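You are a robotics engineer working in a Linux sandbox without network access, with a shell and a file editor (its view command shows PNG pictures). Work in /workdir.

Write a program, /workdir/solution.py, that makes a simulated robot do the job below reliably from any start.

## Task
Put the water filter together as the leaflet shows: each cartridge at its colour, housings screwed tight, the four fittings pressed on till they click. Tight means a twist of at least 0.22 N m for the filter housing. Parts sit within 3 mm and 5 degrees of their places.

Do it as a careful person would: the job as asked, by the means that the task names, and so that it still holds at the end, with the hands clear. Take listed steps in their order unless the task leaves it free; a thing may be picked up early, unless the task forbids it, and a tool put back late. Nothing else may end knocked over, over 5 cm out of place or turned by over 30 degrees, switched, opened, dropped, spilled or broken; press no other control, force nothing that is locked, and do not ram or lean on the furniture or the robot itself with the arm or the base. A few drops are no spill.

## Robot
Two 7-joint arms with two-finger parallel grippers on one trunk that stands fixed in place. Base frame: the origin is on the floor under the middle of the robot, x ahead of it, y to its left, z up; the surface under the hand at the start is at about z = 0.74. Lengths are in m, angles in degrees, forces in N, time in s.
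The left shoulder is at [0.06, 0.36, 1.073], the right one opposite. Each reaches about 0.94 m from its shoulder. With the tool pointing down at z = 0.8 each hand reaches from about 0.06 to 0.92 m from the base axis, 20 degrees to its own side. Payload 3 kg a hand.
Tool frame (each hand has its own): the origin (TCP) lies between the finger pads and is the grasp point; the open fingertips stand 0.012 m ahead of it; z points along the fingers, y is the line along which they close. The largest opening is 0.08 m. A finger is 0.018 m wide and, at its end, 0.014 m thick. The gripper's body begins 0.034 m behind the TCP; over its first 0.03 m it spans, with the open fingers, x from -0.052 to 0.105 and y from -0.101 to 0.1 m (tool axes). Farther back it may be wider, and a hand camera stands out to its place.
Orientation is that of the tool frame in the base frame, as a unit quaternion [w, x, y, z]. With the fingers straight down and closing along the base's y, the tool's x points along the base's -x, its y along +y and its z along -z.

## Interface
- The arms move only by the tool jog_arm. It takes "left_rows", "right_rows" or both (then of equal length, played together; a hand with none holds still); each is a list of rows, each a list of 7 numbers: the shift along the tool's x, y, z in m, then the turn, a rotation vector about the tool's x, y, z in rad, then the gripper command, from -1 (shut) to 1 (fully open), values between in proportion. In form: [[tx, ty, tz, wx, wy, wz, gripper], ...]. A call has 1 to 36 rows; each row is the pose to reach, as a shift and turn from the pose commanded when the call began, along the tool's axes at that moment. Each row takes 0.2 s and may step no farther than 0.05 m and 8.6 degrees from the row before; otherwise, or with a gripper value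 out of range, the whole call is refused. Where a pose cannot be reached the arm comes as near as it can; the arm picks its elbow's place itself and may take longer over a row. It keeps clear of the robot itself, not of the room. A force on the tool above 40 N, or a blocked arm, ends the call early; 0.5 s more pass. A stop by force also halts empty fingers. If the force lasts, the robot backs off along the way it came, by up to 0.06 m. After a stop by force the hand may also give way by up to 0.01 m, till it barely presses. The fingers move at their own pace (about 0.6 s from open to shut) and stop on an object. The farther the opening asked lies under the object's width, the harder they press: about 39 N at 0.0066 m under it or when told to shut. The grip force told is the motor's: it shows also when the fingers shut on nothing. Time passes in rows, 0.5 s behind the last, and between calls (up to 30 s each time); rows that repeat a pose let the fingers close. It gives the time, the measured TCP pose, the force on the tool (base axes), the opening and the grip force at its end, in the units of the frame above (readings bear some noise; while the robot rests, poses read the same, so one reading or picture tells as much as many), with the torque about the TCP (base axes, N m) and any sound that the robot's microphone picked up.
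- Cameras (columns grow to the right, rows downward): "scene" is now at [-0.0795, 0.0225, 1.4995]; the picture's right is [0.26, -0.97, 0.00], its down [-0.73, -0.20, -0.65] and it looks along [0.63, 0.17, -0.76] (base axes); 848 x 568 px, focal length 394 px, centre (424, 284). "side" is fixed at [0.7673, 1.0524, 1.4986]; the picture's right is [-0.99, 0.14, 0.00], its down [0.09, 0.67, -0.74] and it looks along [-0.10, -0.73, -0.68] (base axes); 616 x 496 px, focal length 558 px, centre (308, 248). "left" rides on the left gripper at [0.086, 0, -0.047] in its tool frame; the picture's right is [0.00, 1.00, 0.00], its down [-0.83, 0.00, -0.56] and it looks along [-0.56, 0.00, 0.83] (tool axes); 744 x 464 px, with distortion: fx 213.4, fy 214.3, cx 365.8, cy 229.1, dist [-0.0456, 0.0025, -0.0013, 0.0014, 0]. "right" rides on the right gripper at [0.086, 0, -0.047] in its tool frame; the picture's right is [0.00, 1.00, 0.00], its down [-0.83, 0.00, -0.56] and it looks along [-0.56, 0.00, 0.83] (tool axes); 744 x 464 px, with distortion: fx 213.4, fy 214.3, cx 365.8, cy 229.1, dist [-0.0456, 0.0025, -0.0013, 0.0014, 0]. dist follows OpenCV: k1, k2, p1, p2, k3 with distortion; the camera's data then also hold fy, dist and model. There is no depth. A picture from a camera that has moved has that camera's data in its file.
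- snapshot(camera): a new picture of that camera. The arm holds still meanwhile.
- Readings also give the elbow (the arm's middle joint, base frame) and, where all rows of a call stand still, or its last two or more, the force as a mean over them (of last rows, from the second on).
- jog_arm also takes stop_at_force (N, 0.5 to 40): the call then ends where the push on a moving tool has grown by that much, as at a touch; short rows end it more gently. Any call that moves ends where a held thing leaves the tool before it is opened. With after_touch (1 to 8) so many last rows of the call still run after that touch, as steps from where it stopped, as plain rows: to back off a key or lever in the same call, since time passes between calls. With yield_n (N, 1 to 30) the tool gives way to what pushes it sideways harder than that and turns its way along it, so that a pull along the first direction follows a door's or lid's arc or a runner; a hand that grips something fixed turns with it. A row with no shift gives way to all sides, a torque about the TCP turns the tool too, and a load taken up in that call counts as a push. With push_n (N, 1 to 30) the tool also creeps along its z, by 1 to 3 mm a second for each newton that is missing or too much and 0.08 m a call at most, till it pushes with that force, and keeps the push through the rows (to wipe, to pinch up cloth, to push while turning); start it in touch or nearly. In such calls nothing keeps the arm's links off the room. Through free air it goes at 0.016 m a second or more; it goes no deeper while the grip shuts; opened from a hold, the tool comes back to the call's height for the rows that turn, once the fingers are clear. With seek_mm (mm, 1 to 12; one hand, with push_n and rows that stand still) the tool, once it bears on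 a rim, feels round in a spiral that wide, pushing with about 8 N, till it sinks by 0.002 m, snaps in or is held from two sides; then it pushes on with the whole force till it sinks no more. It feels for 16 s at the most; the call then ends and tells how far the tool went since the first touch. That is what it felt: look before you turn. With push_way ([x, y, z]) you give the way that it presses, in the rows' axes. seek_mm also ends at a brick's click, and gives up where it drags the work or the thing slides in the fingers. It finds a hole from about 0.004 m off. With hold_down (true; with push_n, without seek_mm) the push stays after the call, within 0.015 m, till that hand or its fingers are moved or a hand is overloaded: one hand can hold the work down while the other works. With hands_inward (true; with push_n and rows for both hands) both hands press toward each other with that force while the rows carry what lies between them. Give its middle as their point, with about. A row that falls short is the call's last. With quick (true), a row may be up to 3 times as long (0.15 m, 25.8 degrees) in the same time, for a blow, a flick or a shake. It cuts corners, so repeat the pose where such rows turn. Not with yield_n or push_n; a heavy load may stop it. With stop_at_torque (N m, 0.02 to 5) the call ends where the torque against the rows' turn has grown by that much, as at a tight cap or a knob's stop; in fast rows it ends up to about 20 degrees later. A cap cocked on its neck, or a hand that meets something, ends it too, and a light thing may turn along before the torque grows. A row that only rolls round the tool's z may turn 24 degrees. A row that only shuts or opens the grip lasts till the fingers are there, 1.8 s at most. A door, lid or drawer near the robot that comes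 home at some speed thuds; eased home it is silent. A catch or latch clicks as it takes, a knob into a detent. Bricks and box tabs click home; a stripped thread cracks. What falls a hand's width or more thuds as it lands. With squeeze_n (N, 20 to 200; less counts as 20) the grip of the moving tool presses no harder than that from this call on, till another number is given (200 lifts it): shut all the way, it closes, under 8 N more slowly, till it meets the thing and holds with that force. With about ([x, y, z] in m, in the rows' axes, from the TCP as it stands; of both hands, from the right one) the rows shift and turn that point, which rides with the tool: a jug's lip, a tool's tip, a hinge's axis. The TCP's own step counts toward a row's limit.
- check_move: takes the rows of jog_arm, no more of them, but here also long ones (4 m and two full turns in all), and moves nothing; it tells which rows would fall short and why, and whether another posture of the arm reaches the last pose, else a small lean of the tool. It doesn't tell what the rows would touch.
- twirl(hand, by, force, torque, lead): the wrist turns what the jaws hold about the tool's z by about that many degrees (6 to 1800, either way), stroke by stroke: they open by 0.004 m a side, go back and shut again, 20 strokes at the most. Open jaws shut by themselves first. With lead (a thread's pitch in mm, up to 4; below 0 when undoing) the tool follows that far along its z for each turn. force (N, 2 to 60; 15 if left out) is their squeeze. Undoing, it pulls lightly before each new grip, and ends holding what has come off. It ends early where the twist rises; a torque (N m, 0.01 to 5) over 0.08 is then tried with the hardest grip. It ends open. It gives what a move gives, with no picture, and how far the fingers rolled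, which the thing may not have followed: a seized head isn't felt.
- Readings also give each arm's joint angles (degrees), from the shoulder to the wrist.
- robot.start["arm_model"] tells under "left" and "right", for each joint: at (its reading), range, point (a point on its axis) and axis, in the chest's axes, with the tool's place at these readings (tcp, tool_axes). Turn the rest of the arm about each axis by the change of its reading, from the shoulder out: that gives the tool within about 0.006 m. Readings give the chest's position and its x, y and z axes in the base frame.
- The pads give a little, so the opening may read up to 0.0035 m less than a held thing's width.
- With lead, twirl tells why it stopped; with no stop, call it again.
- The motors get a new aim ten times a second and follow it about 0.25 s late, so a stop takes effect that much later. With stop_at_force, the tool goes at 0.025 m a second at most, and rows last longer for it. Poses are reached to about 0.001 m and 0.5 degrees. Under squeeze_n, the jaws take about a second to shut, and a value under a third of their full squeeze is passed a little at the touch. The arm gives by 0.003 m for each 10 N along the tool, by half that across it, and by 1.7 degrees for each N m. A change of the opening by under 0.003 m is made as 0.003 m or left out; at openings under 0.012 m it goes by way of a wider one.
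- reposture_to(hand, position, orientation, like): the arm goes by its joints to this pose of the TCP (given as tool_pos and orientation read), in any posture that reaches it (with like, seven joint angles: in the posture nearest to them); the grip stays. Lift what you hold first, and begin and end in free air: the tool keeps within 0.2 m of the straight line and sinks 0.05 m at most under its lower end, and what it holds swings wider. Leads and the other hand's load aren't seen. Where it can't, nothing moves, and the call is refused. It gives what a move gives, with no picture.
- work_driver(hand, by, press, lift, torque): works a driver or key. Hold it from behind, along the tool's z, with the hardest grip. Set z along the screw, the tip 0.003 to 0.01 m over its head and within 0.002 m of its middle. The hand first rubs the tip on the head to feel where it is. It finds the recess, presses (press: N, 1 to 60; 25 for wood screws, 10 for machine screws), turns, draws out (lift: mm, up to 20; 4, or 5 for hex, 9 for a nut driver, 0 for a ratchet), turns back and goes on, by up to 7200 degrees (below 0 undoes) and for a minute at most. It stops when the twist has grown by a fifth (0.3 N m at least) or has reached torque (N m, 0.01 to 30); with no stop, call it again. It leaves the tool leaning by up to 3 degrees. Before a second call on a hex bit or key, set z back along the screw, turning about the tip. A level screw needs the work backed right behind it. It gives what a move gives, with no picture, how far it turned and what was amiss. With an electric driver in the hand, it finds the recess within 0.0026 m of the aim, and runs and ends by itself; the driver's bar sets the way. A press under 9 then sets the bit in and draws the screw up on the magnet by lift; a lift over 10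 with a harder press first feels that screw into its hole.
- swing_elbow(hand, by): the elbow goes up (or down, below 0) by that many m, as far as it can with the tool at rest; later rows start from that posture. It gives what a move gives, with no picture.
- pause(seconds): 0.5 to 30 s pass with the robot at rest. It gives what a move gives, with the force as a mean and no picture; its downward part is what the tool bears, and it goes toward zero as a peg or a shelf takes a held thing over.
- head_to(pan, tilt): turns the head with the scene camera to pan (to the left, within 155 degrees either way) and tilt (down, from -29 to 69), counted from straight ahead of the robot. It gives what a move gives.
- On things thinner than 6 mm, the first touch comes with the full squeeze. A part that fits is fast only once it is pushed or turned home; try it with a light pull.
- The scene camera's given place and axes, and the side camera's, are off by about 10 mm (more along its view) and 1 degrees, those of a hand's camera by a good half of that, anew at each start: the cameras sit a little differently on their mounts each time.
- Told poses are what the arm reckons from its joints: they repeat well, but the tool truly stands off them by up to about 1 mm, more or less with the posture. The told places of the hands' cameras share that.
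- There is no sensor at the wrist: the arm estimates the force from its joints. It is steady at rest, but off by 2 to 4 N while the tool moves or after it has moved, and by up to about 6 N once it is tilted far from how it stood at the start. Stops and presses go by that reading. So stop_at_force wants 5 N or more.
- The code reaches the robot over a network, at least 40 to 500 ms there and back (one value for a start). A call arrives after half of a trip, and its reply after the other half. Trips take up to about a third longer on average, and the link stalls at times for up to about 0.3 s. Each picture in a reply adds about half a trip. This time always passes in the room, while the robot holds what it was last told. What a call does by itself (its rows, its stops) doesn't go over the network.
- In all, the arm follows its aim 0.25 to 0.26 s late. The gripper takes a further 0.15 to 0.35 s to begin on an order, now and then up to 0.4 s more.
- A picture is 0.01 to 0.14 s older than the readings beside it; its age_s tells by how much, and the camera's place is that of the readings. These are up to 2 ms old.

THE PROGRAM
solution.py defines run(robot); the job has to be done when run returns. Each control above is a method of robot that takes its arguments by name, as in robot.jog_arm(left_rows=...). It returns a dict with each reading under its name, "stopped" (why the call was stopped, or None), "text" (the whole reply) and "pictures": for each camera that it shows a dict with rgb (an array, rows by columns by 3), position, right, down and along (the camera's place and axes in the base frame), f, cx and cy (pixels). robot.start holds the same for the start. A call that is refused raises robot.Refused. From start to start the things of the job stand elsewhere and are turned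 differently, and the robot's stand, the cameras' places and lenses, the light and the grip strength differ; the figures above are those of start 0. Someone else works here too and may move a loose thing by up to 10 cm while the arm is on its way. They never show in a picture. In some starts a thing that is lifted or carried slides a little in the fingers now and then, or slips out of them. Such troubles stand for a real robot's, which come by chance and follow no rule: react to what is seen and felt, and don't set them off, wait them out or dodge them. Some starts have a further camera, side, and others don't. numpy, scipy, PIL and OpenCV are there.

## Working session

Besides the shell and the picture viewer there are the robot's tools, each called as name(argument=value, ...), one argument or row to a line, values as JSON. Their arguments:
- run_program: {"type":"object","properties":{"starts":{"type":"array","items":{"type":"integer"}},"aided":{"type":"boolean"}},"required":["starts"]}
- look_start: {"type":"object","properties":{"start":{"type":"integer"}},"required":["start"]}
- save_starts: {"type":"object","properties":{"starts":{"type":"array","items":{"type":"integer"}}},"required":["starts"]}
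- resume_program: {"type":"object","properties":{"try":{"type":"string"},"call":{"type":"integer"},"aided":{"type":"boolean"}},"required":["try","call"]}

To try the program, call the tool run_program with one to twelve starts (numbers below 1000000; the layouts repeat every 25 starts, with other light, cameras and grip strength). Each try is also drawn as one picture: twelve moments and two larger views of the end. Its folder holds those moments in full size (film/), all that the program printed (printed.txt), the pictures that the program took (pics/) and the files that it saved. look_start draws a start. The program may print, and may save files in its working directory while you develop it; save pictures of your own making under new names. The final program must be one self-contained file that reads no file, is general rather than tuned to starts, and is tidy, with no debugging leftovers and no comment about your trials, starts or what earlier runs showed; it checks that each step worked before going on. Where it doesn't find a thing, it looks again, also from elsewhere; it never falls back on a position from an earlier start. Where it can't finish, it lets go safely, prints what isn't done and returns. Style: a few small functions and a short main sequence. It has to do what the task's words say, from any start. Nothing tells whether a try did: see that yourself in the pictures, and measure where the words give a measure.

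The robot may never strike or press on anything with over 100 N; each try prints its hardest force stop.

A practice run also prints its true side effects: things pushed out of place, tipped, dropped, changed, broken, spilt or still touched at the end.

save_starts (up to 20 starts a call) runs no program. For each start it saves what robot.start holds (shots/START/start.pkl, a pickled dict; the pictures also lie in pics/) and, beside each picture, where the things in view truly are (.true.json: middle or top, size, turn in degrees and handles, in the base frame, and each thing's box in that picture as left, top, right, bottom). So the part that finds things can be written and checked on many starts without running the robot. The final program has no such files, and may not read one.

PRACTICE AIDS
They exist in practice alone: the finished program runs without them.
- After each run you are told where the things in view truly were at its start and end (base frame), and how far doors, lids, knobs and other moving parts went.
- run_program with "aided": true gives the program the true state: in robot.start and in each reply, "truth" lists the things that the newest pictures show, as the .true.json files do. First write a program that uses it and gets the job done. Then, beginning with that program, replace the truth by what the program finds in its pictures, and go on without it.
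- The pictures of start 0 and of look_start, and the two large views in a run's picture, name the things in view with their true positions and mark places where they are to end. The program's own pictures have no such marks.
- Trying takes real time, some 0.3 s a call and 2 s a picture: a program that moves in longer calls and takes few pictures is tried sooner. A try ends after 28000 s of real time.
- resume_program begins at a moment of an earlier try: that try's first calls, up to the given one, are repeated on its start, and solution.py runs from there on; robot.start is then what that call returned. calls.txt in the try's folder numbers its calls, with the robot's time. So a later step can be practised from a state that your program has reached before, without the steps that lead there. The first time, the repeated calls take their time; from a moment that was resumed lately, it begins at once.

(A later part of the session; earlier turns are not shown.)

```bash
cd /workdir && cat src/b_vision.py src/b2_parts.py
```

```text
# ---------------------------------------------------------------- seeing

# Hues as log(R/G), log(G/B) after white balance.
HUES = {"yellow": (0.15, 1.13), "green": (-0.8, 0.57), "orange": (0.68, 1.1), "red": (1.4, 0.08),
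        "rubber": (1.05, 0.3), "blue": (-0.68, -0.68)}
PAINTS = list(HUES) + ["black", "white", "dark", "steel"]
STEEL = PAINTS.index("steel")


def paint_maps(rgb):
    """How likely each pixel is to have each paint."""
    def hues(image):
        return -np.diff(np.log(image + 0.04), axis=-1)

    sample = rgb[::4, ::4].reshape(-1, 3)
    sample = sample[np.linalg.norm(hues(sample / 255) - 0.05, axis=-1) < 0.2]
    white = np.median(sample[sample[:, 1] >= np.percentile(sample[:, 1], 75)], 0)
    hue, light = hues(rgb / white), (rgb / white).max(-1)
    maps = {"steel": np.exp(-(hue ** 2).sum(-1) / 0.2)}
    for name, centre in HUES.items():
        centre = np.float32(centre)
        deeper = np.maximum(hue @ centre / (centre @ centre), 1)
        maps[name] = np.exp(-((hue / deeper[..., None] - centre) ** 2).sum(-1) / 0.2)
    maps["black"] = np.clip((0.5 - light) / 0.25, 0, 1) * maps["steel"]
    maps["dark"] = np.clip(1.5 - 2 * light / (cv2.dilate(light, np.ones((15, 15))) + 0.01), 0, 1)
    maps["white"] = np.clip((light - 0.25) / 0.35, 0, 1) * maps["steel"] ** 2
    return np.stack([maps[name] for name in PAINTS]).astype(np.float32)


def streak_map(rgb):
    """The way that the brightness changes at each pixel, as a complex number of twice its angle."""
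    down, right = np.gradient(np.log(rgb + 10), axis=(0, 1))
    slope = right + 1j * down
    return (slope ** 2).sum(-1) / ((np.abs(slope) ** 2).sum(-1) + 0.006)


class View:
    """A picture of the hand camera. `mount` is how far the camera stands off its told place."""

    def __init__(self, picture, arm, mount):
        self.rgb, self.mount = picture["rgb"].astype(np.float32), mount
        self.told = np.array(picture["position"])
        self.told_axes = Rotation.from_matrix(np.c_[picture["right"], picture["down"], picture["along"]]).as_matrix()
        self.focal, self.centre = np.array([picture["f"], picture["fy"]]), np.array([picture["cx"], picture["cy"]])
        self.lens = picture["dist"]
        smooth = cv2.GaussianBlur(self.rgb, (0, 0), 0.7)
        self.paints, self.streaks = paint_maps(smooth), streak_map(smooth)
        self.free = np.pad(np.ones(np.array(smooth.shape[:2]) - 4, np.float32), 2)
        self.fingers = np.split(arm.position + finger_points(arm.width) @ arm.axes.T, 2)
        self.free = self.without([arm.position + BODY[BODY[:, 0] < 0.025] @ arm.axes.T]).free

    def without(self, clouds):
        """The same picture, less what these clouds of points cover."""
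        view = copy.copy(self)
        view.free = self.free.copy()
        for points in clouds:
            if ((points - self.eye) @ self.told_axes[:, 2]).min() > 0:
                cv2.fillConvexPoly(view.free, cv2.convexHull(self.pixels(points).astype(np.int32)), 0)
        return view

    @property
    def eye(self):
        return self.told + self.told_axes @ self.mount[:3]

    def pixels(self, points):
        seen = (points - self.eye) @ (self.told_axes @ turned(self.mount[3:]))
        x, y = np.moveaxis(seen[..., :2] / np.maximum(seen[..., 2:], 1e-3), -1, 0)
        k1, k2, p1, p2, k3 = self.lens
        r2 = np.minimum(x * x + y * y, 5)
        gain = 1 + r2 * (k1 + r2 * (k2 + r2 * k3))
        return np.stack([x * gain + 2 * p1 * x * y + p2 * (r2 + 2 * x * x),
                         y * gain + 2 * p2 * x * y + p1 * (r2 + 2 * y * y)], -1) * self.focal + self.centre

    def index(self, pixels):
        return tuple(np.clip(np.rint(pixels[..., k]), 0, self.free.shape[1 - k] - 1).astype(int) for k in (1, 0))

    def normals(self, edges):
        """The middle of each edge in the picture, and the way to its inside."""
        ends = self.pixels(edges)
        return ends.mean(-2), unit(ends[..., 1, :] - ends[..., 0, :])[..., ::-1] * [1, -1]

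    def contrast(self, edges, paints, depth):
        """For each edge, how much more its inside has its paint than its outside; and whether it is in view."""
        middle, inward = self.normals(edges)
        reach = np.maximum(depth * self.focal[0] / np.linalg.norm(edges[..., 0, :] - self.eye, axis=-1), 1.5)
        inside, outside = (self.index(middle + sign * inward * reach[..., None]) for sign in (1, -1))
        contrast = self.paints[(paints, *inside)] - self.paints[(paints, *outside)]
        if (paints == STEEL).any():  # it mirrors its surroundings, so its streaks tell more than its colour
            contrast = 0.4 * contrast + 0.6 * (self.streaks[self.index(middle)] * (inward @ [1, -1j]) ** 2).real
        seen = self.free[inside] * self.free[outside]
        return seen * contrast, seen

    def trace(self, edges, paints, window):
        """Finds each edge within so many pixels, to a fraction of a pixel."""
        middle, inward = self.normals(edges)
        steps = np.arange(-window - 2, window + 2.1, 0.5)
        line = (middle[:, None] + inward[:, None] * steps[:, None]).astype(np.float32)
        colours = cv2.remap(self.rgb, line[..., 0], line[..., 1], cv2.INTER_CUBIC)
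        slope = gaussian_filter1d(np.linalg.norm(colours[:, 5:-3] - colours[:, 3:-5], axis=-1), 1, axis=1)
        paint, free = self.paints[(paints[:, None], *self.index(line))], self.free[self.index(line)]
        gain = (paint[:, 8:] - paint[:, :-8] + 0.3 * (paints[:, None] == STEEL)) * free[:, 8:] * free[:, :-8]
        each = np.arange(len(line))
        best = np.clip((slope * (gain > 0.2)).argmax(1), 1, slope.shape[1] - 2)
        before, peak, after = (slope[each, best + k] for k in (-1, 0, 1))
        shift = steps[best + 4] + 0.25 * (before - after) / np.minimum(before - 2 * peak + after, -1e-6)
        found = (gain[each, best] > 0.2) & (peak > 4) & (peak >= before) & (peak >= after)
        return middle + inward * shift[:, None], inward * found[:, None]


class Shape:
    """Cylinders (paint, one end, other end, radius) and flat marks (paint, line anticlockwise round it)."""

    def __init__(self, cylinders, marks=()):
        self.cylinders = cylinders
        paints, starts, ends, radii = zip(*cylinders)
        self.paints = np.array([PAINTS.index(paint) if paint else -1 for paint in paints])
        self.starts, self.radii, spans = np.array(starts, float), np.array(radii), np.subtract(ends, starts)
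        self.ways, self.lengths = unit(spans), np.linalg.norm(spans, axis=1)
        rims, cores = [], []
        for start, span, way, radius in zip(self.starts, spans, self.ways, radii):
            across, count = unit(np.cross(way, [0.3, 1, 0.1])), int(np.clip(radius / 0.0005, 8, 40))
            spokes = turned(np.arange(count)[:, None] * way * 2 * np.pi / count) @ across
            rims += [np.c_[end + radius * spokes, np.cross(way, spokes)] for end in (start, start + span)]
            count = int(np.clip(span @ way / 0.003, 1, 20))
            cores += [[*(start + span * (k + 0.5) / count), *way, radius] for k in range(count)]
        self.rims, self.cores = np.vstack(rims), np.array(cores)
        self.marks = [(edge, PAINTS.index(paint)) for paint, line in marks for edge in zip(line, line[1:])]

    def paint_at(self, eye, points):
        """The paint that the ray from the eye through each point meets first."""
        rays, offsets = (points - eye)[:, None], eye - self.starts
        climb, level = (rays * self.ways).sum(-1) + 1e-12, (offsets * self.ways).sum(-1)
        rays, offsets = rays - climb[..., None] * self.ways, offsets - level[:, None] * self.ways
        a, b = (rays ** 2).sum(-1) + 1e-12, (rays * offsets).sum(-1)
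        root = np.sqrt(np.maximum(b * b - a * ((offsets ** 2).sum(-1) - self.radii ** 2), 0))
        caps = np.array([-level / climb, (self.lengths - level) / climb])
        enter, leave = np.maximum((-b - root) / a, caps.min(0)), np.minimum((root - b) / a, caps.max(0))
        enter[enter >= leave] = np.inf
        return np.where(np.isfinite(enter).any(1), self.paints[enter.argmin(1)], -1)

    def outline(self, eye):
        """Seen from a point of its own frame: short edges that run anticlockwise round a paint, and that paint."""
        core, way, radius = self.cores[:, :3], self.cores[:, 3:6], self.cores[:, 6:]
        side = np.cross(core - eye, way)
        sine = np.minimum(radius / (np.linalg.norm(side, axis=1, keepdims=True) + 1e-9), 1)
        near, wide = core + radius * sine * np.cross(unit(side), way), radius * unit(side) * np.sqrt(1 - sine ** 2)
        points, ways = np.hsplit(np.vstack([self.rims, np.c_[near + wide, way], np.c_[near - wide, way]]), 2)
        inward = np.cross(ways, unit(points - eye))
        left, right = (self.paint_at(eye, points + sign * 0.0002 * unit(inward)) for sign in (1, -1))
        keep = np.tile((left != right) & (np.linalg.norm(inward, axis=1) > 0.2), 2) & (np.r_[left, right] >= 0)
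        edges = points[:, None] + ways[:, None] * [[-0.0005], [0.0005]]
        edges, paints = zip(*zip(np.r_[edges, edges[:, ::-1]][keep], np.r_[left, right][keep]), *self.marks)
        return np.array(edges), np.array(paints)


def place_axes(place):
    """A place is [x, y, z, yaw, tilt x, tilt y]: the thing is turned about its own axis, then tipped."""
    return turned(np.radians(place[..., [4, 5, 3]] * [1, 1, 0])) @ turned(UP * np.radians(place[..., 3:4]))


def placed(points, place):
    """From a thing's frame to the robot's."""
    return place[:3] + points @ place_axes(place).T


def tilt_of(place):
    return np.hypot(*place[4:])


def upright(place):
    return tilt_of(place) < 15


def support(views, shape, places, depth=0.0012, every=1, least_seen=0.6):
    """How well the pictures bear out a thing at each of these places, from 0 to about 0.8."""
    places = np.atleast_2d(places)
    axes, sums = place_axes(places), np.zeros((2, len(places)))
    for view in views:
        eyes = np.einsum("ni,nij->nj", view.eye - places[:, :3], axes)
        sides = np.rint(unit(eyes) * 4) @ [1, 10, 100]
        for side in np.unique(sides):
            same = np.flatnonzero(sides == side)
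            edges, paints = shape.outline(eyes[same].mean(0))
            for some in np.array_split(same, len(same) // 2000 + 1):
                moved = places[some, None, None, :3] + edges[::every] @ axes[some, None].swapaxes(-1, -2)
                sums[:, some] += np.mean(view.contrast(moved, paints[::every], depth), -1)
    return sums[0] / np.maximum(sums[1], least_seen)


def refine(views, shape, place, freedom, windows=(5, 3, 2, 1.5), mount_spread=np.zeros(6)):
    """Fits a place to the edges in the pictures; with mount_spread, the camera's mount as well.

    `freedom` is how far off each number of the place may be, or rows of changes that are as likely.
    """
    mount = views[0].mount
    values = np.r_[place, mount]
    steps = block_diag(np.diag(freedom) if np.ndim(freedom) == 1 else freedom, np.diag(mount_spread))
    steps = steps[steps.any(1)]
    offset = np.r_[np.zeros(6), mount] @ np.linalg.pinv(steps)

    def misses(values):
        mount[:] = values[6:]
        return np.concatenate([((view.pixels(placed(own, values[:6])).mean(1) - found) * inward).sum(1)
                               for view, own, (found, inward) in traced])

    for window in windows:
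        traced = []
        for view in views:
            own, paints = shape.outline((view.eye - values[:3]) @ place_axes(values))
            traced.append((view, own, view.trace(placed(own, values[:6]), paints, window)))
        miss, change = misses(values), np.zeros(len(steps))
        slopes = np.array([(misses(values + 0.01 * step) - miss) / 0.01 for step in steps])
        for scale in np.linspace(window, max(0.4, window / 4), 6):
            weighted = slopes / (1 + ((miss + change @ slopes) / scale) ** 2)
            change = -np.linalg.solve(weighted @ slopes.T + np.eye(len(steps)), weighted @ miss + offset)
        values, offset = values + change @ steps, offset + change
        mount[:] = values[6:]
    return values[:6]


def grid(middle, reach, step):
    steps = np.arange(-reach, reach + 1e-6, step)
    return middle[:2] + np.stack(np.meshgrid(steps, steps), -1).reshape(-1, 2)


def search(views, kind, spots, postures):
    """Tries a thing in these postures at these spots; yields the best places."""
    spots, places = np.pad(spots, ((0, 0), (0, 4))), [np.zeros((0, 6))]
    for view in views:
        close, found = spots[np.linalg.norm(spots[:, :2] - view.eye[:2], axis=1) < 0.5], []
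        for posture, axes in zip(postures, place_axes(postures)):
            near = close + posture
            for paint, point in kind.marks:
                pixels = view.index(view.pixels(near[:, :3] + axes @ point))
                near = near[view.paints[PAINTS.index(paint)][pixels] * view.free[pixels] > 0.3]
            found.append(near[::len(near) * len(postures) // 400000 + 1])
        found = np.vstack(found)
        if len(found):
            places.append(found[np.argsort(-support([view], kind.shape, found, kind.grain, 7))[:600]])
    places = np.unique(np.vstack(places), axis=0)
    scores = support(views, kind.shape, places, kind.grain, 2, 0.8) if len(places) else []
    while len(places) and scores.max() > 0.08:
        best = places[scores.argmax()]
        yield best
        apart = np.linalg.norm(places[:, :2] - best[:2], axis=1) > 0.016
        places, scores = places[apart], scores[apart]



# ---------------------------------------------------------------- the parts

def stack(*layers, at=(0, 0)):
    return [(paint, [*at, low], [*at, high], radius) for paint, low, high, radius in layers]


def pipe(paint, line, radius):
    return [(paint, start, end, radius) for start, end in zip(line, line[1:])]


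def circle(x, y, z, radius):
    return [x, y, z] + radius * heading(np.linspace(0, 360, 21))


def rectangle(paint, x, y, z, half_x, half_y):
    corners = [x, y, z] + np.array([[1, 1, 0], [-1, 1, 0], [-1, -1, 0], [1, -1, 0]]) * [half_x, half_y, 0]
    return [(paint, np.linspace(a, b, int(np.clip(np.linalg.norm(b - a) / 0.004, 5, 14)))[1:-1])
            for a, b in zip(corners, np.roll(corners, -1, 0))]


def grips(pitches, turns, point, width):
    """Ways to take an upright part: azimuth from its x axis, pitch, the TCP in its frame, its width there."""
    return [(turn, pitch, *point, width) for turn in turns for pitch in pitches]


def side_grips(turns, point, width, shy=0.008):
    """Ways to take a part that lies on its side, `shy` of its axis so that the fingertips clear the table."""
    return [grip for turn in turns for grip in grips([35, 40, 45, 50, 90], [turn], point - shy * heading(turn), width)]


@dataclass(eq=False)
class Kind:
    name: str
    shape: Shape
    marks: list  # (paint, point) that a search starts from
    least: float  # support that counts as seen
    rest: float  # height of its frame over the table as it is laid out
    posts: list  # (x, radius, top) of upright cylinders that cover it
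    grips: list = None
    play: float = 0.014  # how much wider than the part the jaws open to take it
    entry: float = 0.014  # how far above its seat it begins to engage
    keyed: bool = False  # whether its yaw matters
    grain: float = 0.002  # the step of a search
    stemmed: bool = False  # whether it stands in a holder
    lean: float = 0  # how far it then tips towards its x
    slides: tuple = (0.002, 0.0007, 0.006, 8, 0)  # usual shift (ahead, sideways, up), pitch and roll in the jaws

    def shape_at(self, place):
        hidden = self.stemmed and upright(place)
        return Shape(stack((None, 0, 0.0138, 0.0105)) + self.shape.cylinders[1:]) if hidden else self.shape

    def standing(self, point, yaws=(0,)):
        return np.array([[*point[:3], yaw, *self.lean * heading(yaw + 90)[:2]] for yaw in yaws])

    def spun(self, place, turn):
        """The place after a turn about its own axis or, if it leans in a holder, about the upright."""
        if self.lean and upright(place):
            return self.standing(place, [place[3] + turn])[0]
        return place + [0, 0, 0, turn, 0, 0]

    def resting(self, levels, tilts, step=6):
        """Its places when tipped by these angles, with its middle over the origin and its lowest point at a level."""
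        places = [np.r_[0, 0, 0, way + turn, tilt * heading(way + 90)[:2]] for tilt in tilts
                  for way in (range(0, 360, step) if tilt or self.keyed else [0])
                  for turn in ((90, -90) if tilt and self.keyed else [0])]
        return np.array([place - [*cloud.mean(0)[:2], cloud[:, 2].min() - level, 0, 0, 0]
                         for place, cloud in zip(places, map(self.cloud, places)) for level in levels])

    def cloud(self, place):
        return placed(self.shape.rims[::2, :3], place)


# The base's frame: origin on its top at the middle collar, x to the inlet end, y to the labels.
COLLARS = {"green": -0.088, "yellow": 0.088, "black": 0.0}
DRAIN, INLET, TAP, OUTLET = (0.158, 0.0237), (0.158, -0.0223), (-0.162, 0.0238), (-0.162, -0.022)
LEANS = range(-50, 56, 5)
SINKS = (0, 0, 0.006, 0, 0)  # of a small fitting in the jaws, pictures tell the height alone
BEND = 0.0132 * heading(np.linspace(180, 90, 4))[:, [0, 2, 1]]
ARCH = np.vstack([[0, 0, 0.0338], [0.0132, 0, 0.0876] + BEND, [0.024, 0, 0.0876] + BEND[::-1] * [-1, 1, 1],
                  [0.0372, 0, 0.0783]])

BASE = Kind("base", Shape(
    stack(("red", 0, 0.0127, 0.0101), (None, 0, 0.0128, 0.0049), at=DRAIN)
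    + stack(("blue", 0, 0.0127, 0.0101), (None, 0, 0.0128, 0.0049), at=INLET),
    [("orange", circle(*TAP, 0, 0.0107)), ("black", circle(*OUTLET, 0.0128, 0.005)),
     *rectangle("white", -0.004, 0.0004, -0.0015, 0.184, 0.0477),
     *[side for paint, x in COLLARS.items() for side in rectangle(paint, x, 0.0378, 0, 0.0239, 0.0049)]]),
    [(paint, [x, 0.0378, 0]) for paint, x in COLLARS.items()], 0.17, 0.034,
    [(x, 0.05, 0) for x in np.linspace(-0.15, 0.15, 9)], keyed=True, grain=0.003)
SEAL = Kind("seal", Shape(pipe("rubber", 0.0262 * heading(np.linspace(0, 360, 31)), 0.0023)),
            [("rubber", [0.0262, 0, 0]), ("rubber", [-0.013, 0.0227, 0])], 0.25, 0.0183, [(0, 0.0285, 0.0023)],
            grips([0], [0], (0, 0.0253, 0.0113), 0.0046)
            + [(0, lean, -0.008 * np.sin(np.radians(lean)), 0.0253 * side, 0.008 * np.cos(np.radians(lean)), 0.0046)
               for lean in (-45, -30, -15, 15, 30, 45) for side in (1, -1)],
            play=0.0085, entry=0.0148, slides=(0.002, 0.0007, 0.0012, 8, 8))
CARTRIDGES = {paint: Kind(
    paint + " cartridge", Shape(stack(("white", 0.0008, 0.008, 0.019), (paint, 0.008, 0.082, 0.0185),
                                      ("white", 0.082, 0.0892, 0.019), ("black", 0.0007, 0.0893, 0.0042))),
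    [(paint, [0, 0, 0.016]), (paint, [0, 0, 0.028])], 0.22, 0, [(0, 0.019, 0.09)],
    grips(range(-20, 21, 5), [0], (0, 0, 0.074), 0.0376) + grips(range(25, 51, 5), [0], (0, 0, 0.08), 0.0376)
    + grips([50], [0], (-0.005, 0, 0.083), 0.0376) + grips([90], [0], (0, 0, 0.045), 0.0376), play=0.02, entry=0.016)
    for paint in COLLARS}
HOUSING = Kind("housing", Shape(stack(("blue", 0.0013, 0.0132, 0.0285), (None, 0.0132, 0.0882, 0.0271),
                                      ("blue", 0.0882, 0.0906, 0.0274), ("blue", 0.0906, 0.1071, 0.0169))),
               [("blue", [0, y, 0.103]) for y in (-0.008, 0.008)], 0.15, 0, [(0, 0.0285, 0.096), (0, 0.018, 0.108)],
               grips([0], [0], (0, 0, 0.079), 0.0543) + grips(range(10, 51, 5), [0], (0, 0, 0.083), 0.0543)
               + grips([90], [0], (-0.002, 0, 0.06), 0.0543), play=0.02, entry=0.087, grain=0.0025)
STOPPER = Kind("stopper", Shape(stack(("red", 0.0008, 0.014, 0.0047), ("red", 0.014, 0.0264, 0.0086))),
               [("red", [0, 0, 0.02])], 0.3, 0.0085, [(0, 0.0086, 0.027)],
               grips(LEANS, [0], (0, 0, 0.0305), 0.0165) + side_grips([0], (0, 0, 0.026), 0.0165),
               stemmed=True, slides=SINKS)
ELBOW = Kind("elbow", Shape(stack(("blue", 0.0005, 0.014, 0.0047), ("blue", 0.014, 0.0332, 0.009),
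                                  ("blue", 0.0332, 0.036, 0.0061)) + pipe("blue", [[0, 0, 0.026], [0.0195, 0, 0.026]], 0.0064)),
             [("blue", [0, 0, 0.026]), ("blue", [0.015, 0, 0.026])], 0.17, 0.008, [(0, 0.009, 0.036), (0.013, 0.007, 0.033)],
             grips(LEANS, [90, -90], (0.0055, 0, 0.031), 0.0281) + grips(LEANS, [0, 180], (0.002, 0, 0.031), 0.0175)
             + side_grips([90, -90], (0.0055, 0, 0.03), 0.0281), keyed=True, stemmed=True, slides=SINKS)
KNOB = Kind("knob", Shape(stack(("orange", 0.0003, 0.0177, 0.0123), ("orange", 0.0177, 0.0188, 0.011))),
            [("orange", [0, 0, 0.012])], 0.3, 0.0085, [(0, 0.0123, 0.019)],
            grips(range(-30, 31, 5), [0], (0, 0, 0.018), 0.024) + side_grips([0], (0, 0, 0.017), 0.024, 0.005),
            slides=SINKS)
SPOUT = Kind("spout", Shape(stack(("steel", 0, 0.0143, 0.0045), ("steel", 0.0143, 0.0338, 0.0095)) + pipe("steel", ARCH, 0.0053)),
             [("steel", point) for point in ARCH[[0, 1, 4, 8]]], 0.14, 0.008,
             [(x, 0.0075, 0.108) for x in (0, 0.013, 0.026, 0.039)],
             grips(LEANS, [0, 180], (0.014, 0, 0.098), 0.0101) + side_grips([90, -90], (0, 0, 0.058), 0.0101),
             play=0.036, keyed=True, stemmed=True, lean=6)
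FITTINGS = {KNOB: -0.0775, STOPPER: -0.0275, ELBOW: 0.0275, SPOUT: 0.0875}  # where they stand along their board
BOARD = Kind("board", Shape([hole for x in (-0.0275, 0.0275) for hole in stack(("dark", 0.0139, 0.014, 0.005), at=(x, 0))]),
             [("dark", [x, 0, 0.014]) for x in (-0.0275, 0.0275)], 0.5, 0.008, [], keyed=True)

# The leaflet's steps: each part with its seat [x, y, z, yaw] in the base's frame.
LEAFLET = [[(SEAL, [x, 0, 0.002, 0]) for x in COLLARS.values()],
           [(CARTRIDGES[paint], [x, 0, 0, 0]) for paint, x in COLLARS.items()],
           [(HOUSING, [x, 0, 0.004, 0]) for x in COLLARS.values()],
           [(STOPPER, [*DRAIN, 0, 0])], [(ELBOW, [*INLET, 0, 90])], [(KNOB, [*TAP, 0, 0])], [(SPOUT, [*OUTLET, 0, 90])]]
```

```bash
cd /workdir && cat src/c_plan.py
```

```text
# ---------------------------------------------------------------- what is known

TABLE = 0.74


@dataclass(eq=False)
class Part:
    kind: Kind
    place: np.ndarray = None  # where it was last seen or left
    home: np.ndarray = None  # where it was laid out
    seat: list = None
    lost: bool = False
    touched: bool = False
    fitted: bool = False  # it sits in its seat
    done: bool = False


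@dataclass
class Load:
    """The part in the hand, with its origin and axes in the tool's frame and the width of the grip."""
    part: Part
    origin: np.ndarray
    axes: np.ndarray
    width: float

    def place(self, arm):
        axes = arm.axes @ self.axes
        tilt = Rotation.align_vectors([axes[:, 2]], [UP])[0]
        yaw = bearing(tilt.inv().apply(axes[:, 0]))
        return np.array([*arm.position + arm.axes @ self.origin, yaw, *tilt.as_rotvec(degrees=True)[:2]])

    def pose_for(self, place):
        pose = pose_of(place[:3], place_axes(place) @ self.axes.T)
        return pose - [*tool_axes(pose) @ self.origin, 0, 0]


class Job:
    """The arm, its camera and the scene. `bench` is the base's first place, which tells where the leaflets stand."""

    def __init__(self, robot):
        self.robot, self.arm, self.mount = robot, Arm(robot, "left"), np.zeros(6)
        self.parts, self.table = [Part(kind) for kind, _ in sum(LEAFLET, [])], TABLE
        self.base = self.bench = self.load = None
        self.board = Part(BOARD)

    def look(self):
        return View(self.robot.snapshot(camera="left")["pictures"]["left"], self.arm, self.mount)

    def over_base(self, pose):
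        return np.array([*placed(np.array(pose[:3]), self.base), self.base[3] + pose[3], pose[4]])

    def seat(self, part):
        return np.array([*self.over_base([*part.seat, 0]), 0])

    def target(self, part):
        """Where the hand lets a part go: a seal is laid on top of its collar."""
        return self.seat(part) + [0, 0, SEAL.entry * (part.kind is SEAL), 0, 0, 0]

    def holder(self, kind):
        return placed(np.array([FITTINGS[kind], 0, 0]), self.board.place)

    def socket(self, part):
        """Where a fitting can stand between two grips: the spout loose in its port, others in the stopper's holder."""
        return placed(np.r_[OUTLET, 0.002], self.base) if part.kind is SPOUT else self.holder(STOPPER)

    def loose(self, but=None):
        return [part for part in self.parts
                if part is not but and part.place is not None and not (part.fitted or part.lost)]

    def posts(self, but):
        """Upright cylinders (x, y, radius, top) round the base, the boards and all parts but one."""
        posts = posts_of(BASE, self.base)
        for x, y in {(x, y) for _, (x, y, _, _) in sum(LEAFLET, [])} - {but and tuple(but.seat[:2])}:
            posts.append((*placed(np.array([x, y, 0]), self.base)[:2], 0.0105 if y else 0.027, self.base[2] + 0.015))
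        for part in self.parts:
            if part.kind.rest and part.home is not None:
                posts.append((*part.home[:2], 0.042, self.table + 0.008))
                posts += [(*part.home[:2], 0.0285, self.table + 0.016)] * (part.touched and part.kind is SEAL)
                posts += [(*part.home[:2], 0.0105, self.table + 0.022)] * part.kind.stemmed
            if part.fitted:
                posts += posts_of(part.kind, self.seat(part))
        return posts + [post for part in self.loose(but) for post in posts_of(part.kind, part.place)]


def posts_of(kind, place):
    lean = abs(np.sin(np.radians(tilt_of(place))))
    return [(x, y, radius, z + radius * lean) for offset, radius, top in kind.posts for x, y, z in
            placed(np.linspace([offset, 0, top], [offset, 0, 0], 1 + int(lean * top / 0.008)), place)]


# ---------------------------------------------------------------- planning

AZIMUTHS = np.arange(-180, 180, 10)
RELEASE = 0.005  # how much the jaws open to let a part go
PINCH = 0.008  # how far ahead of the TCP a part turns between the pads
LINK = 0.053  # radius of the wrist's links


def hand_at(poses, points):
    return poses[:, None, :3] + points @ tool_axes(poses).swapaxes(1, 2)


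def links_at(arm, poses):
    """Points in the last links of the arm: first the wrist, last the forearm, which bulges to one side."""
    along, tcp = tool_axes(poses)[:, :, 2], poses[:, :3]
    flange = tcp - 0.207 * along
    side = unit(np.cross(arm.shoulder - flange, along))
    wrist = flange + 0.088 * np.cross(along, side)
    forearm = wrist + 0.11 * unit(arm.shoulder - wrist)
    return np.stack([wrist, flange, tcp - 0.14 * along, wrist + 0.085 * side, forearm, forearm + 0.075 * side], 1)


def clearance(job, points, posts):
    """Least distance of each set of points from the table and from upright cylinders."""
    least = (points[..., 2] - job.table).min(-1)
    for x, y, radius, top in posts:
        out, over = np.hypot(points[..., 0] - x, points[..., 1] - y) - radius, points[..., 2] - top
        distance = np.where((out > 0) & (over > 0), np.hypot(out, over), np.maximum(out, over))
        least = np.minimum(least, distance.min(-1))
    return least


def leaflet_costs(job, poses):
    """Keeps the hand off the leaflets behind the base: one stands upright, the one at the inlet end leans back."""
    points = np.concatenate([poses[:, None, :3], hand_at(poses, BODY[::3]), links_at(job.arm, poses)], 1)
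    x, y, z = np.moveaxis((points - job.bench[:3]) @ place_axes(job.bench), -1, 0)
    room = np.maximum(y + 0.1 - 0.06 * np.abs(x) + 0.7 * z * (x > 0.05), z - 0.235)
    room[:, -6:] -= LINK
    return np.maximum(np.minimum(room[:, 0] - 0.042, 0.02) - room.min(1), 0) ** 2 * 1e4


def pose_costs(job, poses, part, width):
    """How awkward each pose is with this part: little room, little reach to spare, much lean."""
    shoulder, links = job.arm.shoulder, links_at(job.arm, poses)
    posts = [post for post in job.posts(part) if np.linalg.norm(post[:2] - poses[0, :2]) < 0.35]
    room = np.minimum.reduce([clearance(job, hand_at(poses, BODY), posts), clearance(job, links, posts) - LINK,
                              2.5 * clearance(job, hand_at(poses, finger_points(width)), posts) + 0.004])
    spare = 0.7194 - np.linalg.norm(links[:, 0] - shoulder, axis=1)
    roll = np.abs(wrapped(poses[:, 3] - bearing(poses[:, :3] - shoulder) + 45))
    costs = (np.maximum(0.025 - room, 0) ** 2 * 2e4 + np.maximum(0.02 - spare, 0) * 100 + leaflet_costs(job, poses)
             + np.abs(poses[:, 4]) / 25 + roll / 200 + np.maximum(roll - 120, 0) / 10)
    return np.where((room > 0.002) & (spare > 0.001) & (roll < 150), costs, np.inf)


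def in_hand(grip):
    """The origin and the axes that a part has in the tool's frame with a grip."""
    axes = tool_axes(np.r_[0, 0, 0, grip[:2]]).T
    return -axes @ grip[2:5], axes


def grasp_poses(places, grip):
    """The poses for a grip on a part at these places, and by how much the level jaws miss its slant."""
    axes, hand = place_axes(places), tool_axes(np.r_[0, 0, 0, grip[:2]])
    poses = pose_of(places[..., :3] + axes @ (grip[2:5] + PINCH * hand[:, 2]), axes @ hand)
    poses[..., :3] -= PINCH * tool_axes(poses)[..., 2]
    return poses, np.abs(axes[..., 2, :] @ hand[:, 1])


def grip_costs(job, part, place, play, swings=(0,)):
    """The cost of each grip on a part at a place, and by how much the part counts as turned for it."""
    kind = part.kind
    turns = np.array(swings) if kind.keyed else AZIMUTHS + bearing(place[4:]) - place[3]
    places = np.array([kind.spun(place, turn) if turn else place for turn in turns])
    costs = np.full((len(kind.grips), len(turns)), np.inf)
    for row, grip in zip(costs, np.array(kind.grips)):
        poses, slant = grasp_poses(places, grip)
        fair = (slant < 0.35) & (np.abs(poses[:, 4]) < 60)
        if fair.any():
            row[fair] = pose_costs(job, poses[fair], part, grip[5] + play) + 100 * slant[fair] ** 2
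            row += 1500 * (poses[:, 2].max() - poses[:, 2]) * (kind is SEAL)  # a tipped ring is freest at its top
    costs += kind.keyed * np.abs(turns) / 10
    return costs.min(1), turns[costs.argmin(1)]


def spare_places(job, part):
    """Where a part can be set down to be gripped anew: in a socket, or where a tall part has stood."""
    kind, lying = part.kind, tilt_of(part.place) > 45
    places = [np.r_[job.socket(part), yaw, 0, 0] for yaw in (AZIMUTHS if kind.keyed else [0]) if kind.stemmed]
    spots = [other.home for other in job.parts if other.touched and not other.kind.rest]
    spots += [part.place] * bool(lying and part.place[2] < job.table + 0.03)
    posts, postures = job.posts(part), kind.resting([job.table], [0] * (not kind.stemmed) + [90] * bool(lying), 30)
    for spot, posture in itertools.product(spots, postures):
        place = posture + [*spot[:2], 0, 0, 0, 0]
        if clearance(job, kind.cloud(place) * [1, 1, 0] + UP * (job.table + 0.004), posts) > 0.003:
            places.append(place)
    return places


@dataclass
class Plan:
    grip: np.ndarray
    pick_turn: float
    spot: np.ndarray  # where the part goes; None for its seat
    put_turn: float

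    def pick(self, part):
        return grasp_poses(part.kind.spun(part.place, self.pick_turn), self.grip)[0]

    def put(self, job, part):
        place = job.target(part) if self.spot is None else self.spot
        if self.spot is not None and part.kind.stemmed and upright(place):
            place = np.r_[job.socket(part), place[3:]]
        return place + [0, 0, 0, self.put_turn, 0, 0]


def plan(job, part):
    """Chooses the grip, and where the part goes with it: to its seat, or to a place on the way there."""
    kind = part.kind
    swings = range(-20, 21, 5) if kind is SPOUT and upright(part.place) else [0]  # the jaws turn it as they shut
    pick, pick_turns = grip_costs(job, part, part.place, kind.play, swings)
    if kind is SEAL and tilt_of(part.place) < 10 and np.isfinite(pick[0]):
        pick[1:] = np.inf
    puts, spots = [grip_costs(job, part, job.target(part), RELEASE)], [None]
    if kind is SPOUT:
        puts[0][0][2 * len(LEANS):] = np.inf  # it is pressed on by its top
    if (pick + puts[0][0]).min() > 14 and kind is not SEAL:
        spots += spare_places(job, part)
        puts += [grip_costs(job, part, spot, kind.play) for spot in spots[1:]]
    put, put_turns = np.swapaxes(puts, 0, 1)
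    onward = np.r_[0, np.full(len(spots) - 1, np.inf)]
    for _ in range(2):
        onward = np.minimum(onward, 6 + (put + (put + onward[:, None]).min(0)).min(1))
    costs = pick + put + onward[:, None]
    spot, grip = np.unravel_index(costs.argmin(), costs.shape)
    if np.isinf(costs.min()):
        raise Trouble("the hand finds no room")
    return Plan(np.array(kind.grips[grip]), pick_turns[grip], spots[spot], put_turns[spot, grip])


def safe_heights(job, way):
    """The least height of each pose: a load is carried low, an empty hand goes over everything."""
    load, points = job.load, np.vstack([BODY[::2], finger_points(job.arm.width)])
    if not load:
        return way[:, 2] + job.table + 0.15 - hand_at(way, points)[..., 2].min(1)
    points = hand_at(way, np.vstack([points, load.origin + load.part.kind.cloud(np.zeros(6)) @ load.axes.T]))
    girth = np.r_[np.zeros(points.shape[1]), [LINK] * 6]
    x, y, z = np.moveaxis(np.concatenate([points, links_at(job.arm, way)], 1), -1, 0)
    ground = np.full(z.shape, job.table + 0.004)
    for post_x, post_y, radius, top in job.posts(load.part):
        ground[(np.hypot(x - post_x, y - post_y) < radius + girth + 0.012) & (ground < top)] = top
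    gap = 0.02 if load.part.kind.rest else 0.04  # a tall part may slide far down in the jaws
    return way[:, 2] + (ground + gap + girth - z).max(1)


def course(job, start, goal, *bends):
    """Poses from start to goal that pass over all that stands on the way, and the cost of going there."""
    corners = np.array([start[:2], *bends, goal[:2]])
    marks = np.cumsum([0, *np.linalg.norm(np.diff(corners, axis=0), axis=1) + 1e-6])
    length = marks[-1] + 0.002 * np.abs(goal - start)[3:].sum()
    shares = np.linspace(0, 1, int(length / 0.01) + 2)
    way = start + shares[:, None] * (goal - start)
    way[:, :2] = np.transpose([np.interp(shares * marks[-1], marks, column) for column in corners.T])
    heights = safe_heights(job, way)
    heights[[0, -1]] = np.maximum(heights[[0, -1]], [start[2], goal[2]])
    way[:, 2] = (heights - 2 * length * np.abs(shares - shares[:, None])).max(1)
    worry = leaflet_costs(job, way).mean() if job.bench is not None else 0
    return way, length * (way[:, 2].mean() - job.table + 0.01 * worry)


def travel(job, goal):
    """Goes to a pose, round or over whatever stands on the way."""
    arm, start, goal = job.arm, job.arm.pose, job.arm.unwound(goal)
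    pace = dict(speed=0.1, spin=30) if job.load else {}
    if np.abs(goal - start) @ [1, 1, 0, 0.002, 0.002] > 0.02:
        detours = [] if job.bench is None else [start[:2] + 0.1 * heading(job.bench[3] + turn)[:2] for turn in range(0, 181, 30)]
        way, _ = min([course(job, start, goal)] + [course(job, start, goal, bend) for bend in detours], key=lambda pair: pair[1])
        if way[0, 2] > start[2] + 0.002:
            arm.go(way[0], **pace)
        arm.go(*way, **pace)
    if np.abs(goal - arm.pose).max() > 0.0005:
        arm.go(goal, **pace)
```

```bash
cd /workdir && cat src/d_find.py
```

```text
# ---------------------------------------------------------------- finding things

MOUNT_SPREAD = np.array([0.008] * 3 + [0.012] * 3)
OVERVIEWS = np.array([[0.58, 0.36, 1.06, 0, 0], [0.5, 0.2, 1.1, -45, 0], [0.6, 0.5, 1.1, -60, 10]])
# Poses in the base's frame.
CALIBRATION = [(-0.05, 0.03, 0.146, 0, -10), (0.05, 0.03, 0.146, -180, -10), (0, -0.02, 0.146, -90, 10)]
LOOKOUTS = [(0, 0.1, 0.2, -90, 0), (-0.28, 0.06, 0.21, -90, 0), (0.26, 0.11, 0.2, -90, -5), (0.26, 0.03, 0.2, -30, 10),
            (0.2, 0.22, 0.2, -60, -10), (-0.1, 0.2, 0.2, -120, -10), (-0.25, 0.05, 0.24, -160, 0)]


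def uncovered(job, view, but=None):
    """A picture without the fingers, the load and the fitted parts, but for those under one seat."""
    clouds = [part.kind.cloud(job.seat(part)) for part in job.parts if part.fitted and part.seat[:2] != but]
    return view.without(view.fingers + clouds + ([job.load.part.kind.cloud(job.load.place(job.arm))] if job.load else []))


def search_base(job, view, middle, reach):
    postures = BASE.standing(UP * (job.table + BASE.rest), range(0, 360, 3))
    for place in search([view], BASE, grid(middle, reach, BASE.grain), postures):
        return place if support([view], BASE.shape, place, BASE.grain)[0] > BASE.least else None


def find_base(job):
    """Looks for the base from high up."""
    for pose in OVERVIEWS:
        travel(job, pose)
        view = job.look()
        view = view.without(view.fingers)
        place = search_base(job, view, pose, 0.45)
        if place is not None:
            job.base = place
            return view
    raise Trouble("the base is not in sight")


def calibrate(job):
    """Fits the hand camera's mount and the base's place together, from several sides."""
    for _ in range(3):
        job.mount[:] = 0
        views = [find_base(job)]
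        for pose in CALIBRATION:
            travel(job, job.over_base(pose))
            views.append(uncovered(job, job.look()))
            job.base = refine(views, BASE.shape, job.base, [0.02, 0.02, 0.002, 3, 0, 0], (14, 10, 6, 3, 2, 1.5), MOUNT_SPREAD)
        if abs(job.base[2] - BASE.rest - TABLE) < 0.003:
            job.base[2] = TABLE + BASE.rest
        job.base = refine(views, BASE.shape, job.base, [0.02, 0.02, 0, 3, 0, 0], (2, 1.5, 1.5), MOUNT_SPREAD)
        job.bench, job.table = job.base, job.base[2] - BASE.rest
        if min(support([view], BASE.shape, job.base)[0] for view in views) > 0.25:
            return views
    raise Trouble("the pictures of the base do not agree")


def sight_base(job, view):
    """Follows the base in a new picture; False if it has moved by more than a little or is not in view."""
    known, view = job.base, uncovered(job, view)
    for attempt in range(2):
        guess = search_base(job, view, known, 0.15) if attempt else known
        if guess is not None:
            freedom = np.array([0.001, 0.001, 0, 0.3, 0, 0]) * (10 if attempt else 1)
            place = refine([view], BASE.shape, guess, freedom, (8, 5, 3, 2, 1.5, 1.5))
            if support([view], BASE.shape, place, least_seen=0.3)[0] > 0.22:
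                job.base = place
                return np.linalg.norm((place - known)[:4] * [1, 1, 1, 0.003]) < 0.008
    if not job.load:
        view = uncovered(job, find_base(job))
        job.base = refine([view], BASE.shape, job.base, [0.01, 0.01, 0, 3, 0, 0], (6, 3, 2, 1.5))
    return False


def match(job, kind, views, guess, any_posture=False):
    """Fits a part near a guess; gives how well the pictures bear it out, and its place."""
    shape, views = kind.shape_at(guess), [view.without(view.fingers) for view in views]
    freedom = np.array([0.004, 0.004, 0.004, 8 * kind.keyed, 8, 8])
    level = freedom * [1, 1, 0, 1, 0, 0]
    place = refine(views, shape, guess, freedom if any_posture else level, (6, 4, 2, 1.5, 1.5))
    foot = max(-shape.rims[:, 2].min(), 0)
    for z in job.table + np.array([kind.rest, foot, foot + BOARD.rest, foot + BASE.rest]):
        if any_posture and tilt_of(place) < (3 if kind is SEAL else 7) and abs(place[2] - z) < 0.002:
            place = refine(views, shape, np.r_[place[:2], z, place[3], 0, 0], level, (2, 1.5))
            break
    scores = [support([view], shape, place)[0] for view in views]
    return (np.median(scores) if any_posture else max(scores)) * (kind.cloud(place)[:, 2].min() > job.table - 0.004), place


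def sight(job, part, views, guesses, any_posture=False):
    """Takes the best of some guesses as the place of a part; False if the pictures bear none out."""
    matches = [match(job, part.kind, views, guess, any_posture) for guess in guesses]
    score, place = max(matches, key=lambda pair: pair[0], default=(0, None))
    if score > part.kind.least:
        part.place, part.lost = place, False
        part.home = part.home if part.touched else place
    return score > part.kind.least


def candidates(job, part, views, middle, reach, postures):
    """The likeliest places of a part round a point, but for those that other things take up."""
    ports = [BASE.shape.rims[:, :3][BASE.shape.rims[:, 1] * sign > 0] for sign in (1, -1)] + [circle(*TAP, 0, 0.012)]
    views = [uncovered(job, view, part.seat and part.seat[:2]).without(placed(port, job.base) for port in ports)
             for view in views]
    spots = grid(middle, reach, part.kind.grain)
    x, y = ((spots - job.bench[:2]) @ place_axes(job.bench)[:2, :2]).T
    guesses = itertools.islice(search(views, part.kind, spots[(np.abs(x) < 0.55) & (y > -0.13)], postures), 10)
    return [guess for guess in guesses
            if all(np.linalg.norm((guess - other.place)[:2]) > 0.02 for other in job.loose(part))][:4]


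def spot(job, part, views, middle, reach, postures, any_posture=False):
    return sight(job, part, views, candidates(job, part, views, middle, reach, postures), any_posture)


def spot_laid_out(job, part, views):
    """Searches for a part as it is laid out. The elbow and the spout stand in line with the knob and the stopper."""
    kind, row = part.kind, {other.kind: other.place for other in job.loose() if not other.touched}
    if not kind.keyed:
        return spot(job, part, views, job.base, 0.55, kind.standing(UP * (job.table + kind.rest)))
    guide = STOPPER if kind is ELBOW else ELBOW
    if KNOB not in row or guide not in row:
        return False
    yaw = bearing(row[guide] - row[KNOB])
    job.board.place = BOARD.standing([*(row[guide][:3] - FITTINGS[guide] * heading(yaw))[:2], job.table + BOARD.rest], [yaw])[0]
    if kind is ELBOW:
        return spot(job, part, views, job.holder(kind), 0.004, kind.standing(UP * (job.table + kind.rest), [yaw + 90]))
    part.place = part.home = kind.standing(job.holder(kind), [yaw + 90])[0]
    part.lost = False  # it is looked at when its turn comes
    return True


def survey(job, views):
    """Goes from lookout to lookout till all parts are found that the hand has not had yet."""
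    wanted = sorted((part for part in job.parts if not part.touched), key=lambda part: part.kind.keyed)
    for part in wanted:
        part.lost = True
    for count, pose in enumerate(LOOKOUTS, 1):
        travel(job, job.over_base(pose))
        views.append(job.look())
        if count >= 3:
            wanted = [part for part in wanted if not spot_laid_out(job, part, views)]
            if not wanted:
                return
    for part in wanted:
        if not spot_laid_out(job, part, views):
            hunt(job, part)


def views_round(job, point, height, count):
    """Takes pictures of a point from several sides."""
    outward = (point[:3] - job.arm.shoulder) * [1, 1, 0]
    above, front = point[:3] - unit(outward) * max(np.linalg.norm(outward) - 0.68, 0), heading(job.bench[3] + 90)
    above += front * max(0.03, 0.06 - (above - job.bench[:3]) @ front)
    poses = np.array([[*above[:2], job.table + height, azimuth, 0] for azimuth in AZIMUTHS])
    costs = np.minimum(pose_costs(job, poses, None, job.arm.width), 1000)
    for _ in range(count):
        pose = poses[costs.argmin()]
        costs += 30 * np.maximum(1 - np.abs(wrapped(AZIMUTHS - pose[3])) / 80, 0)
        travel(job, pose)
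        yield job.look()


def inspect(job, part, guess):
    """Settles by close pictures from three sides whether a part is near a guess, and how it lies."""
    kind, middle = part.kind, part.kind.cloud(guess).mean(0)
    views = list(views_round(job, middle, 0.18, 3))
    tilts = (0, 15, 30, 45, 60, 75) if kind is SEAL else (0, 75, 90, 105)
    postures = kind.resting(job.table + np.arange(0, 0.055, 0.006), tilts, 8)
    if kind.posts[0][2] > 0.04:
        postures = postures[place_axes(postures)[:, :, 2] @ place_axes(guess)[:, 2] > 0.85]
    if not spot(job, part, views, middle, 0.024, postures, any_posture=True):
        return False
    top = place_axes(part.place)[:, 2]
    if part.kind in CARTRIDGES.values() and tilt_of(part.place) > 45 and top @ heading(job.bench[3] + 110) < 0:
        part.place = np.r_[part.place[:3] + 0.09 * top, 0, part.place[4:] * (1 - 180 / tilt_of(part.place))]
    return True


def hunt(job, part):
    """Looks for a part that may lie anyhow: round where it was last, then from the lookouts."""
    def views():
        if part.place is not None:
            yield from views_round(job, part.place, 0.26, 2)
        for pose in LOOKOUTS:
            travel(job, job.over_base(pose))
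            yield job.look()

    tilts = (0, 30, 55) if part.kind is SEAL else (0, 90)
    part.lost, postures = True, part.kind.resting(job.table + np.array([0, 0.017, 0.036]), tilts, 8)
    for view in views():
        if part.kind is SPOUT and any(follow_spout(job, part, view, in_port) for in_port in (False, True)):
            return
        for guess in candidates(job, part, [view], view.eye, 0.36, postures):
            if match(job, part.kind, [view], guess)[0] > part.kind.least and inspect(job, part, guess):
                return
    raise Trouble("it is not in sight")


def follow_spout(job, part, view, in_port):
    """The spout mirrors its surroundings: its stem is placed by the holder or port, and the picture tells its yaw."""
    if not in_port:
        follow(job, job.board, view)
    turns = np.arange(-180, 180, 5)
    places = SPOUT.standing(job.socket(part) if in_port else job.holder(SPOUT), part.place[3] + turns)
    scores = support([view.without(view.fingers)], SPOUT.shape_at(places[0]), places)
    unturned = scores[np.abs(turns) <= 20].max() > max(scores.max() - 0.1, SPOUT.least)
    if scores.max() > SPOUT.least:
        part.place, part.lost = places[np.abs(turns).argmin() if unturned else scores.argmax()], False
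    return scores.max() > SPOUT.least


def follow(job, part, view):
    """Finds a part again in a new picture, where it was or near there."""
    known = part.place
    if part.kind is SPOUT and upright(known):
        return follow_spout(job, part, view, known[2] > job.base[2])
    turns = range(-40, 41, 10) if part.kind.keyed else [0]
    postures = np.array([[0, 0, known[2], known[3] + turn, *known[4:]] for turn in turns])
    return sight(job, part, [view], [known]) or spot(job, part, [view], known, 0.13, postures)


def slid(place, arm, slides):
    """The place of the load after it has slid (ahead, sideways, up), pitched and rolled between the jaws."""
    ahead, side, pivot = heading(arm.pose[3]), heading(arm.pose[3] + 90), arm.position + PINCH * arm.axes[:, 2]
    turns = slides[:, 3:] @ [side, ahead]
    origins = np.einsum("nij,nj->ni", turned(np.radians(turns)), place[:3] - pivot + slides[:, :3] @ [ahead, side, UP])
    return np.c_[pivot + origins, np.full(len(slides), place[3]), place[4:] + turns[:, :2]]


def sight_load(job, view):
    """Measures how the load sits in the jaws; False if it has slid."""
    arm, load, kind = job.arm, job.load, job.load.part.kind
    if arm.width < 0.002:
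        raise Trouble("the hand is empty")
    known, spread = load.place(arm), np.array(kind.slides)
    crown = placed(np.vstack([circle(0, 0, 0.107, 0.018), circle(0, 0, 0.095, 0.02)]), known)  # it mirrors the hand
    views = [view.without([crown] if kind is HOUSING else view.fingers if kind in (SEAL, STOPPER, ELBOW, KNOB) else [])]
    steps = np.array(list(itertools.product([-1.5, 0, 1.5], [0], np.arange(-15, 4) / 3, np.arange(-12, 13) / 3,
                                            np.arange(-4, 5) * 0.75)))
    steps = np.unique(steps * (spread > 0), axis=0)
    guesses = slid(known, arm, steps * spread)
    scores = support(views, kind.shape, guesses, 0.002, least_seen=0.4) - 0.003 * (steps ** 2).sum(1)
    places = [known] + [refine(views, kind.shape, guess, slid(guess, arm, np.diag(spread)) - guess)
                        for guess in [known, *guesses[np.argsort(-scores)[:2]]]]
    scores = support(views, kind.shape, places, least_seen=0.4) + [0.12, 0.03, 0, 0]
    place = places[scores.argmax()]
    if scores.max() < kind.least:
        raise Trouble("it sits askew in the hand")
    if np.linalg.norm((place - known) * [1, 1, 1, 0, 0.0005, 0.0005]) < 0.0025:
        return True
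    load.origin, load.axes = (place[:3] - arm.position) @ arm.axes, arm.axes.T @ place_axes(place)
    return False
```

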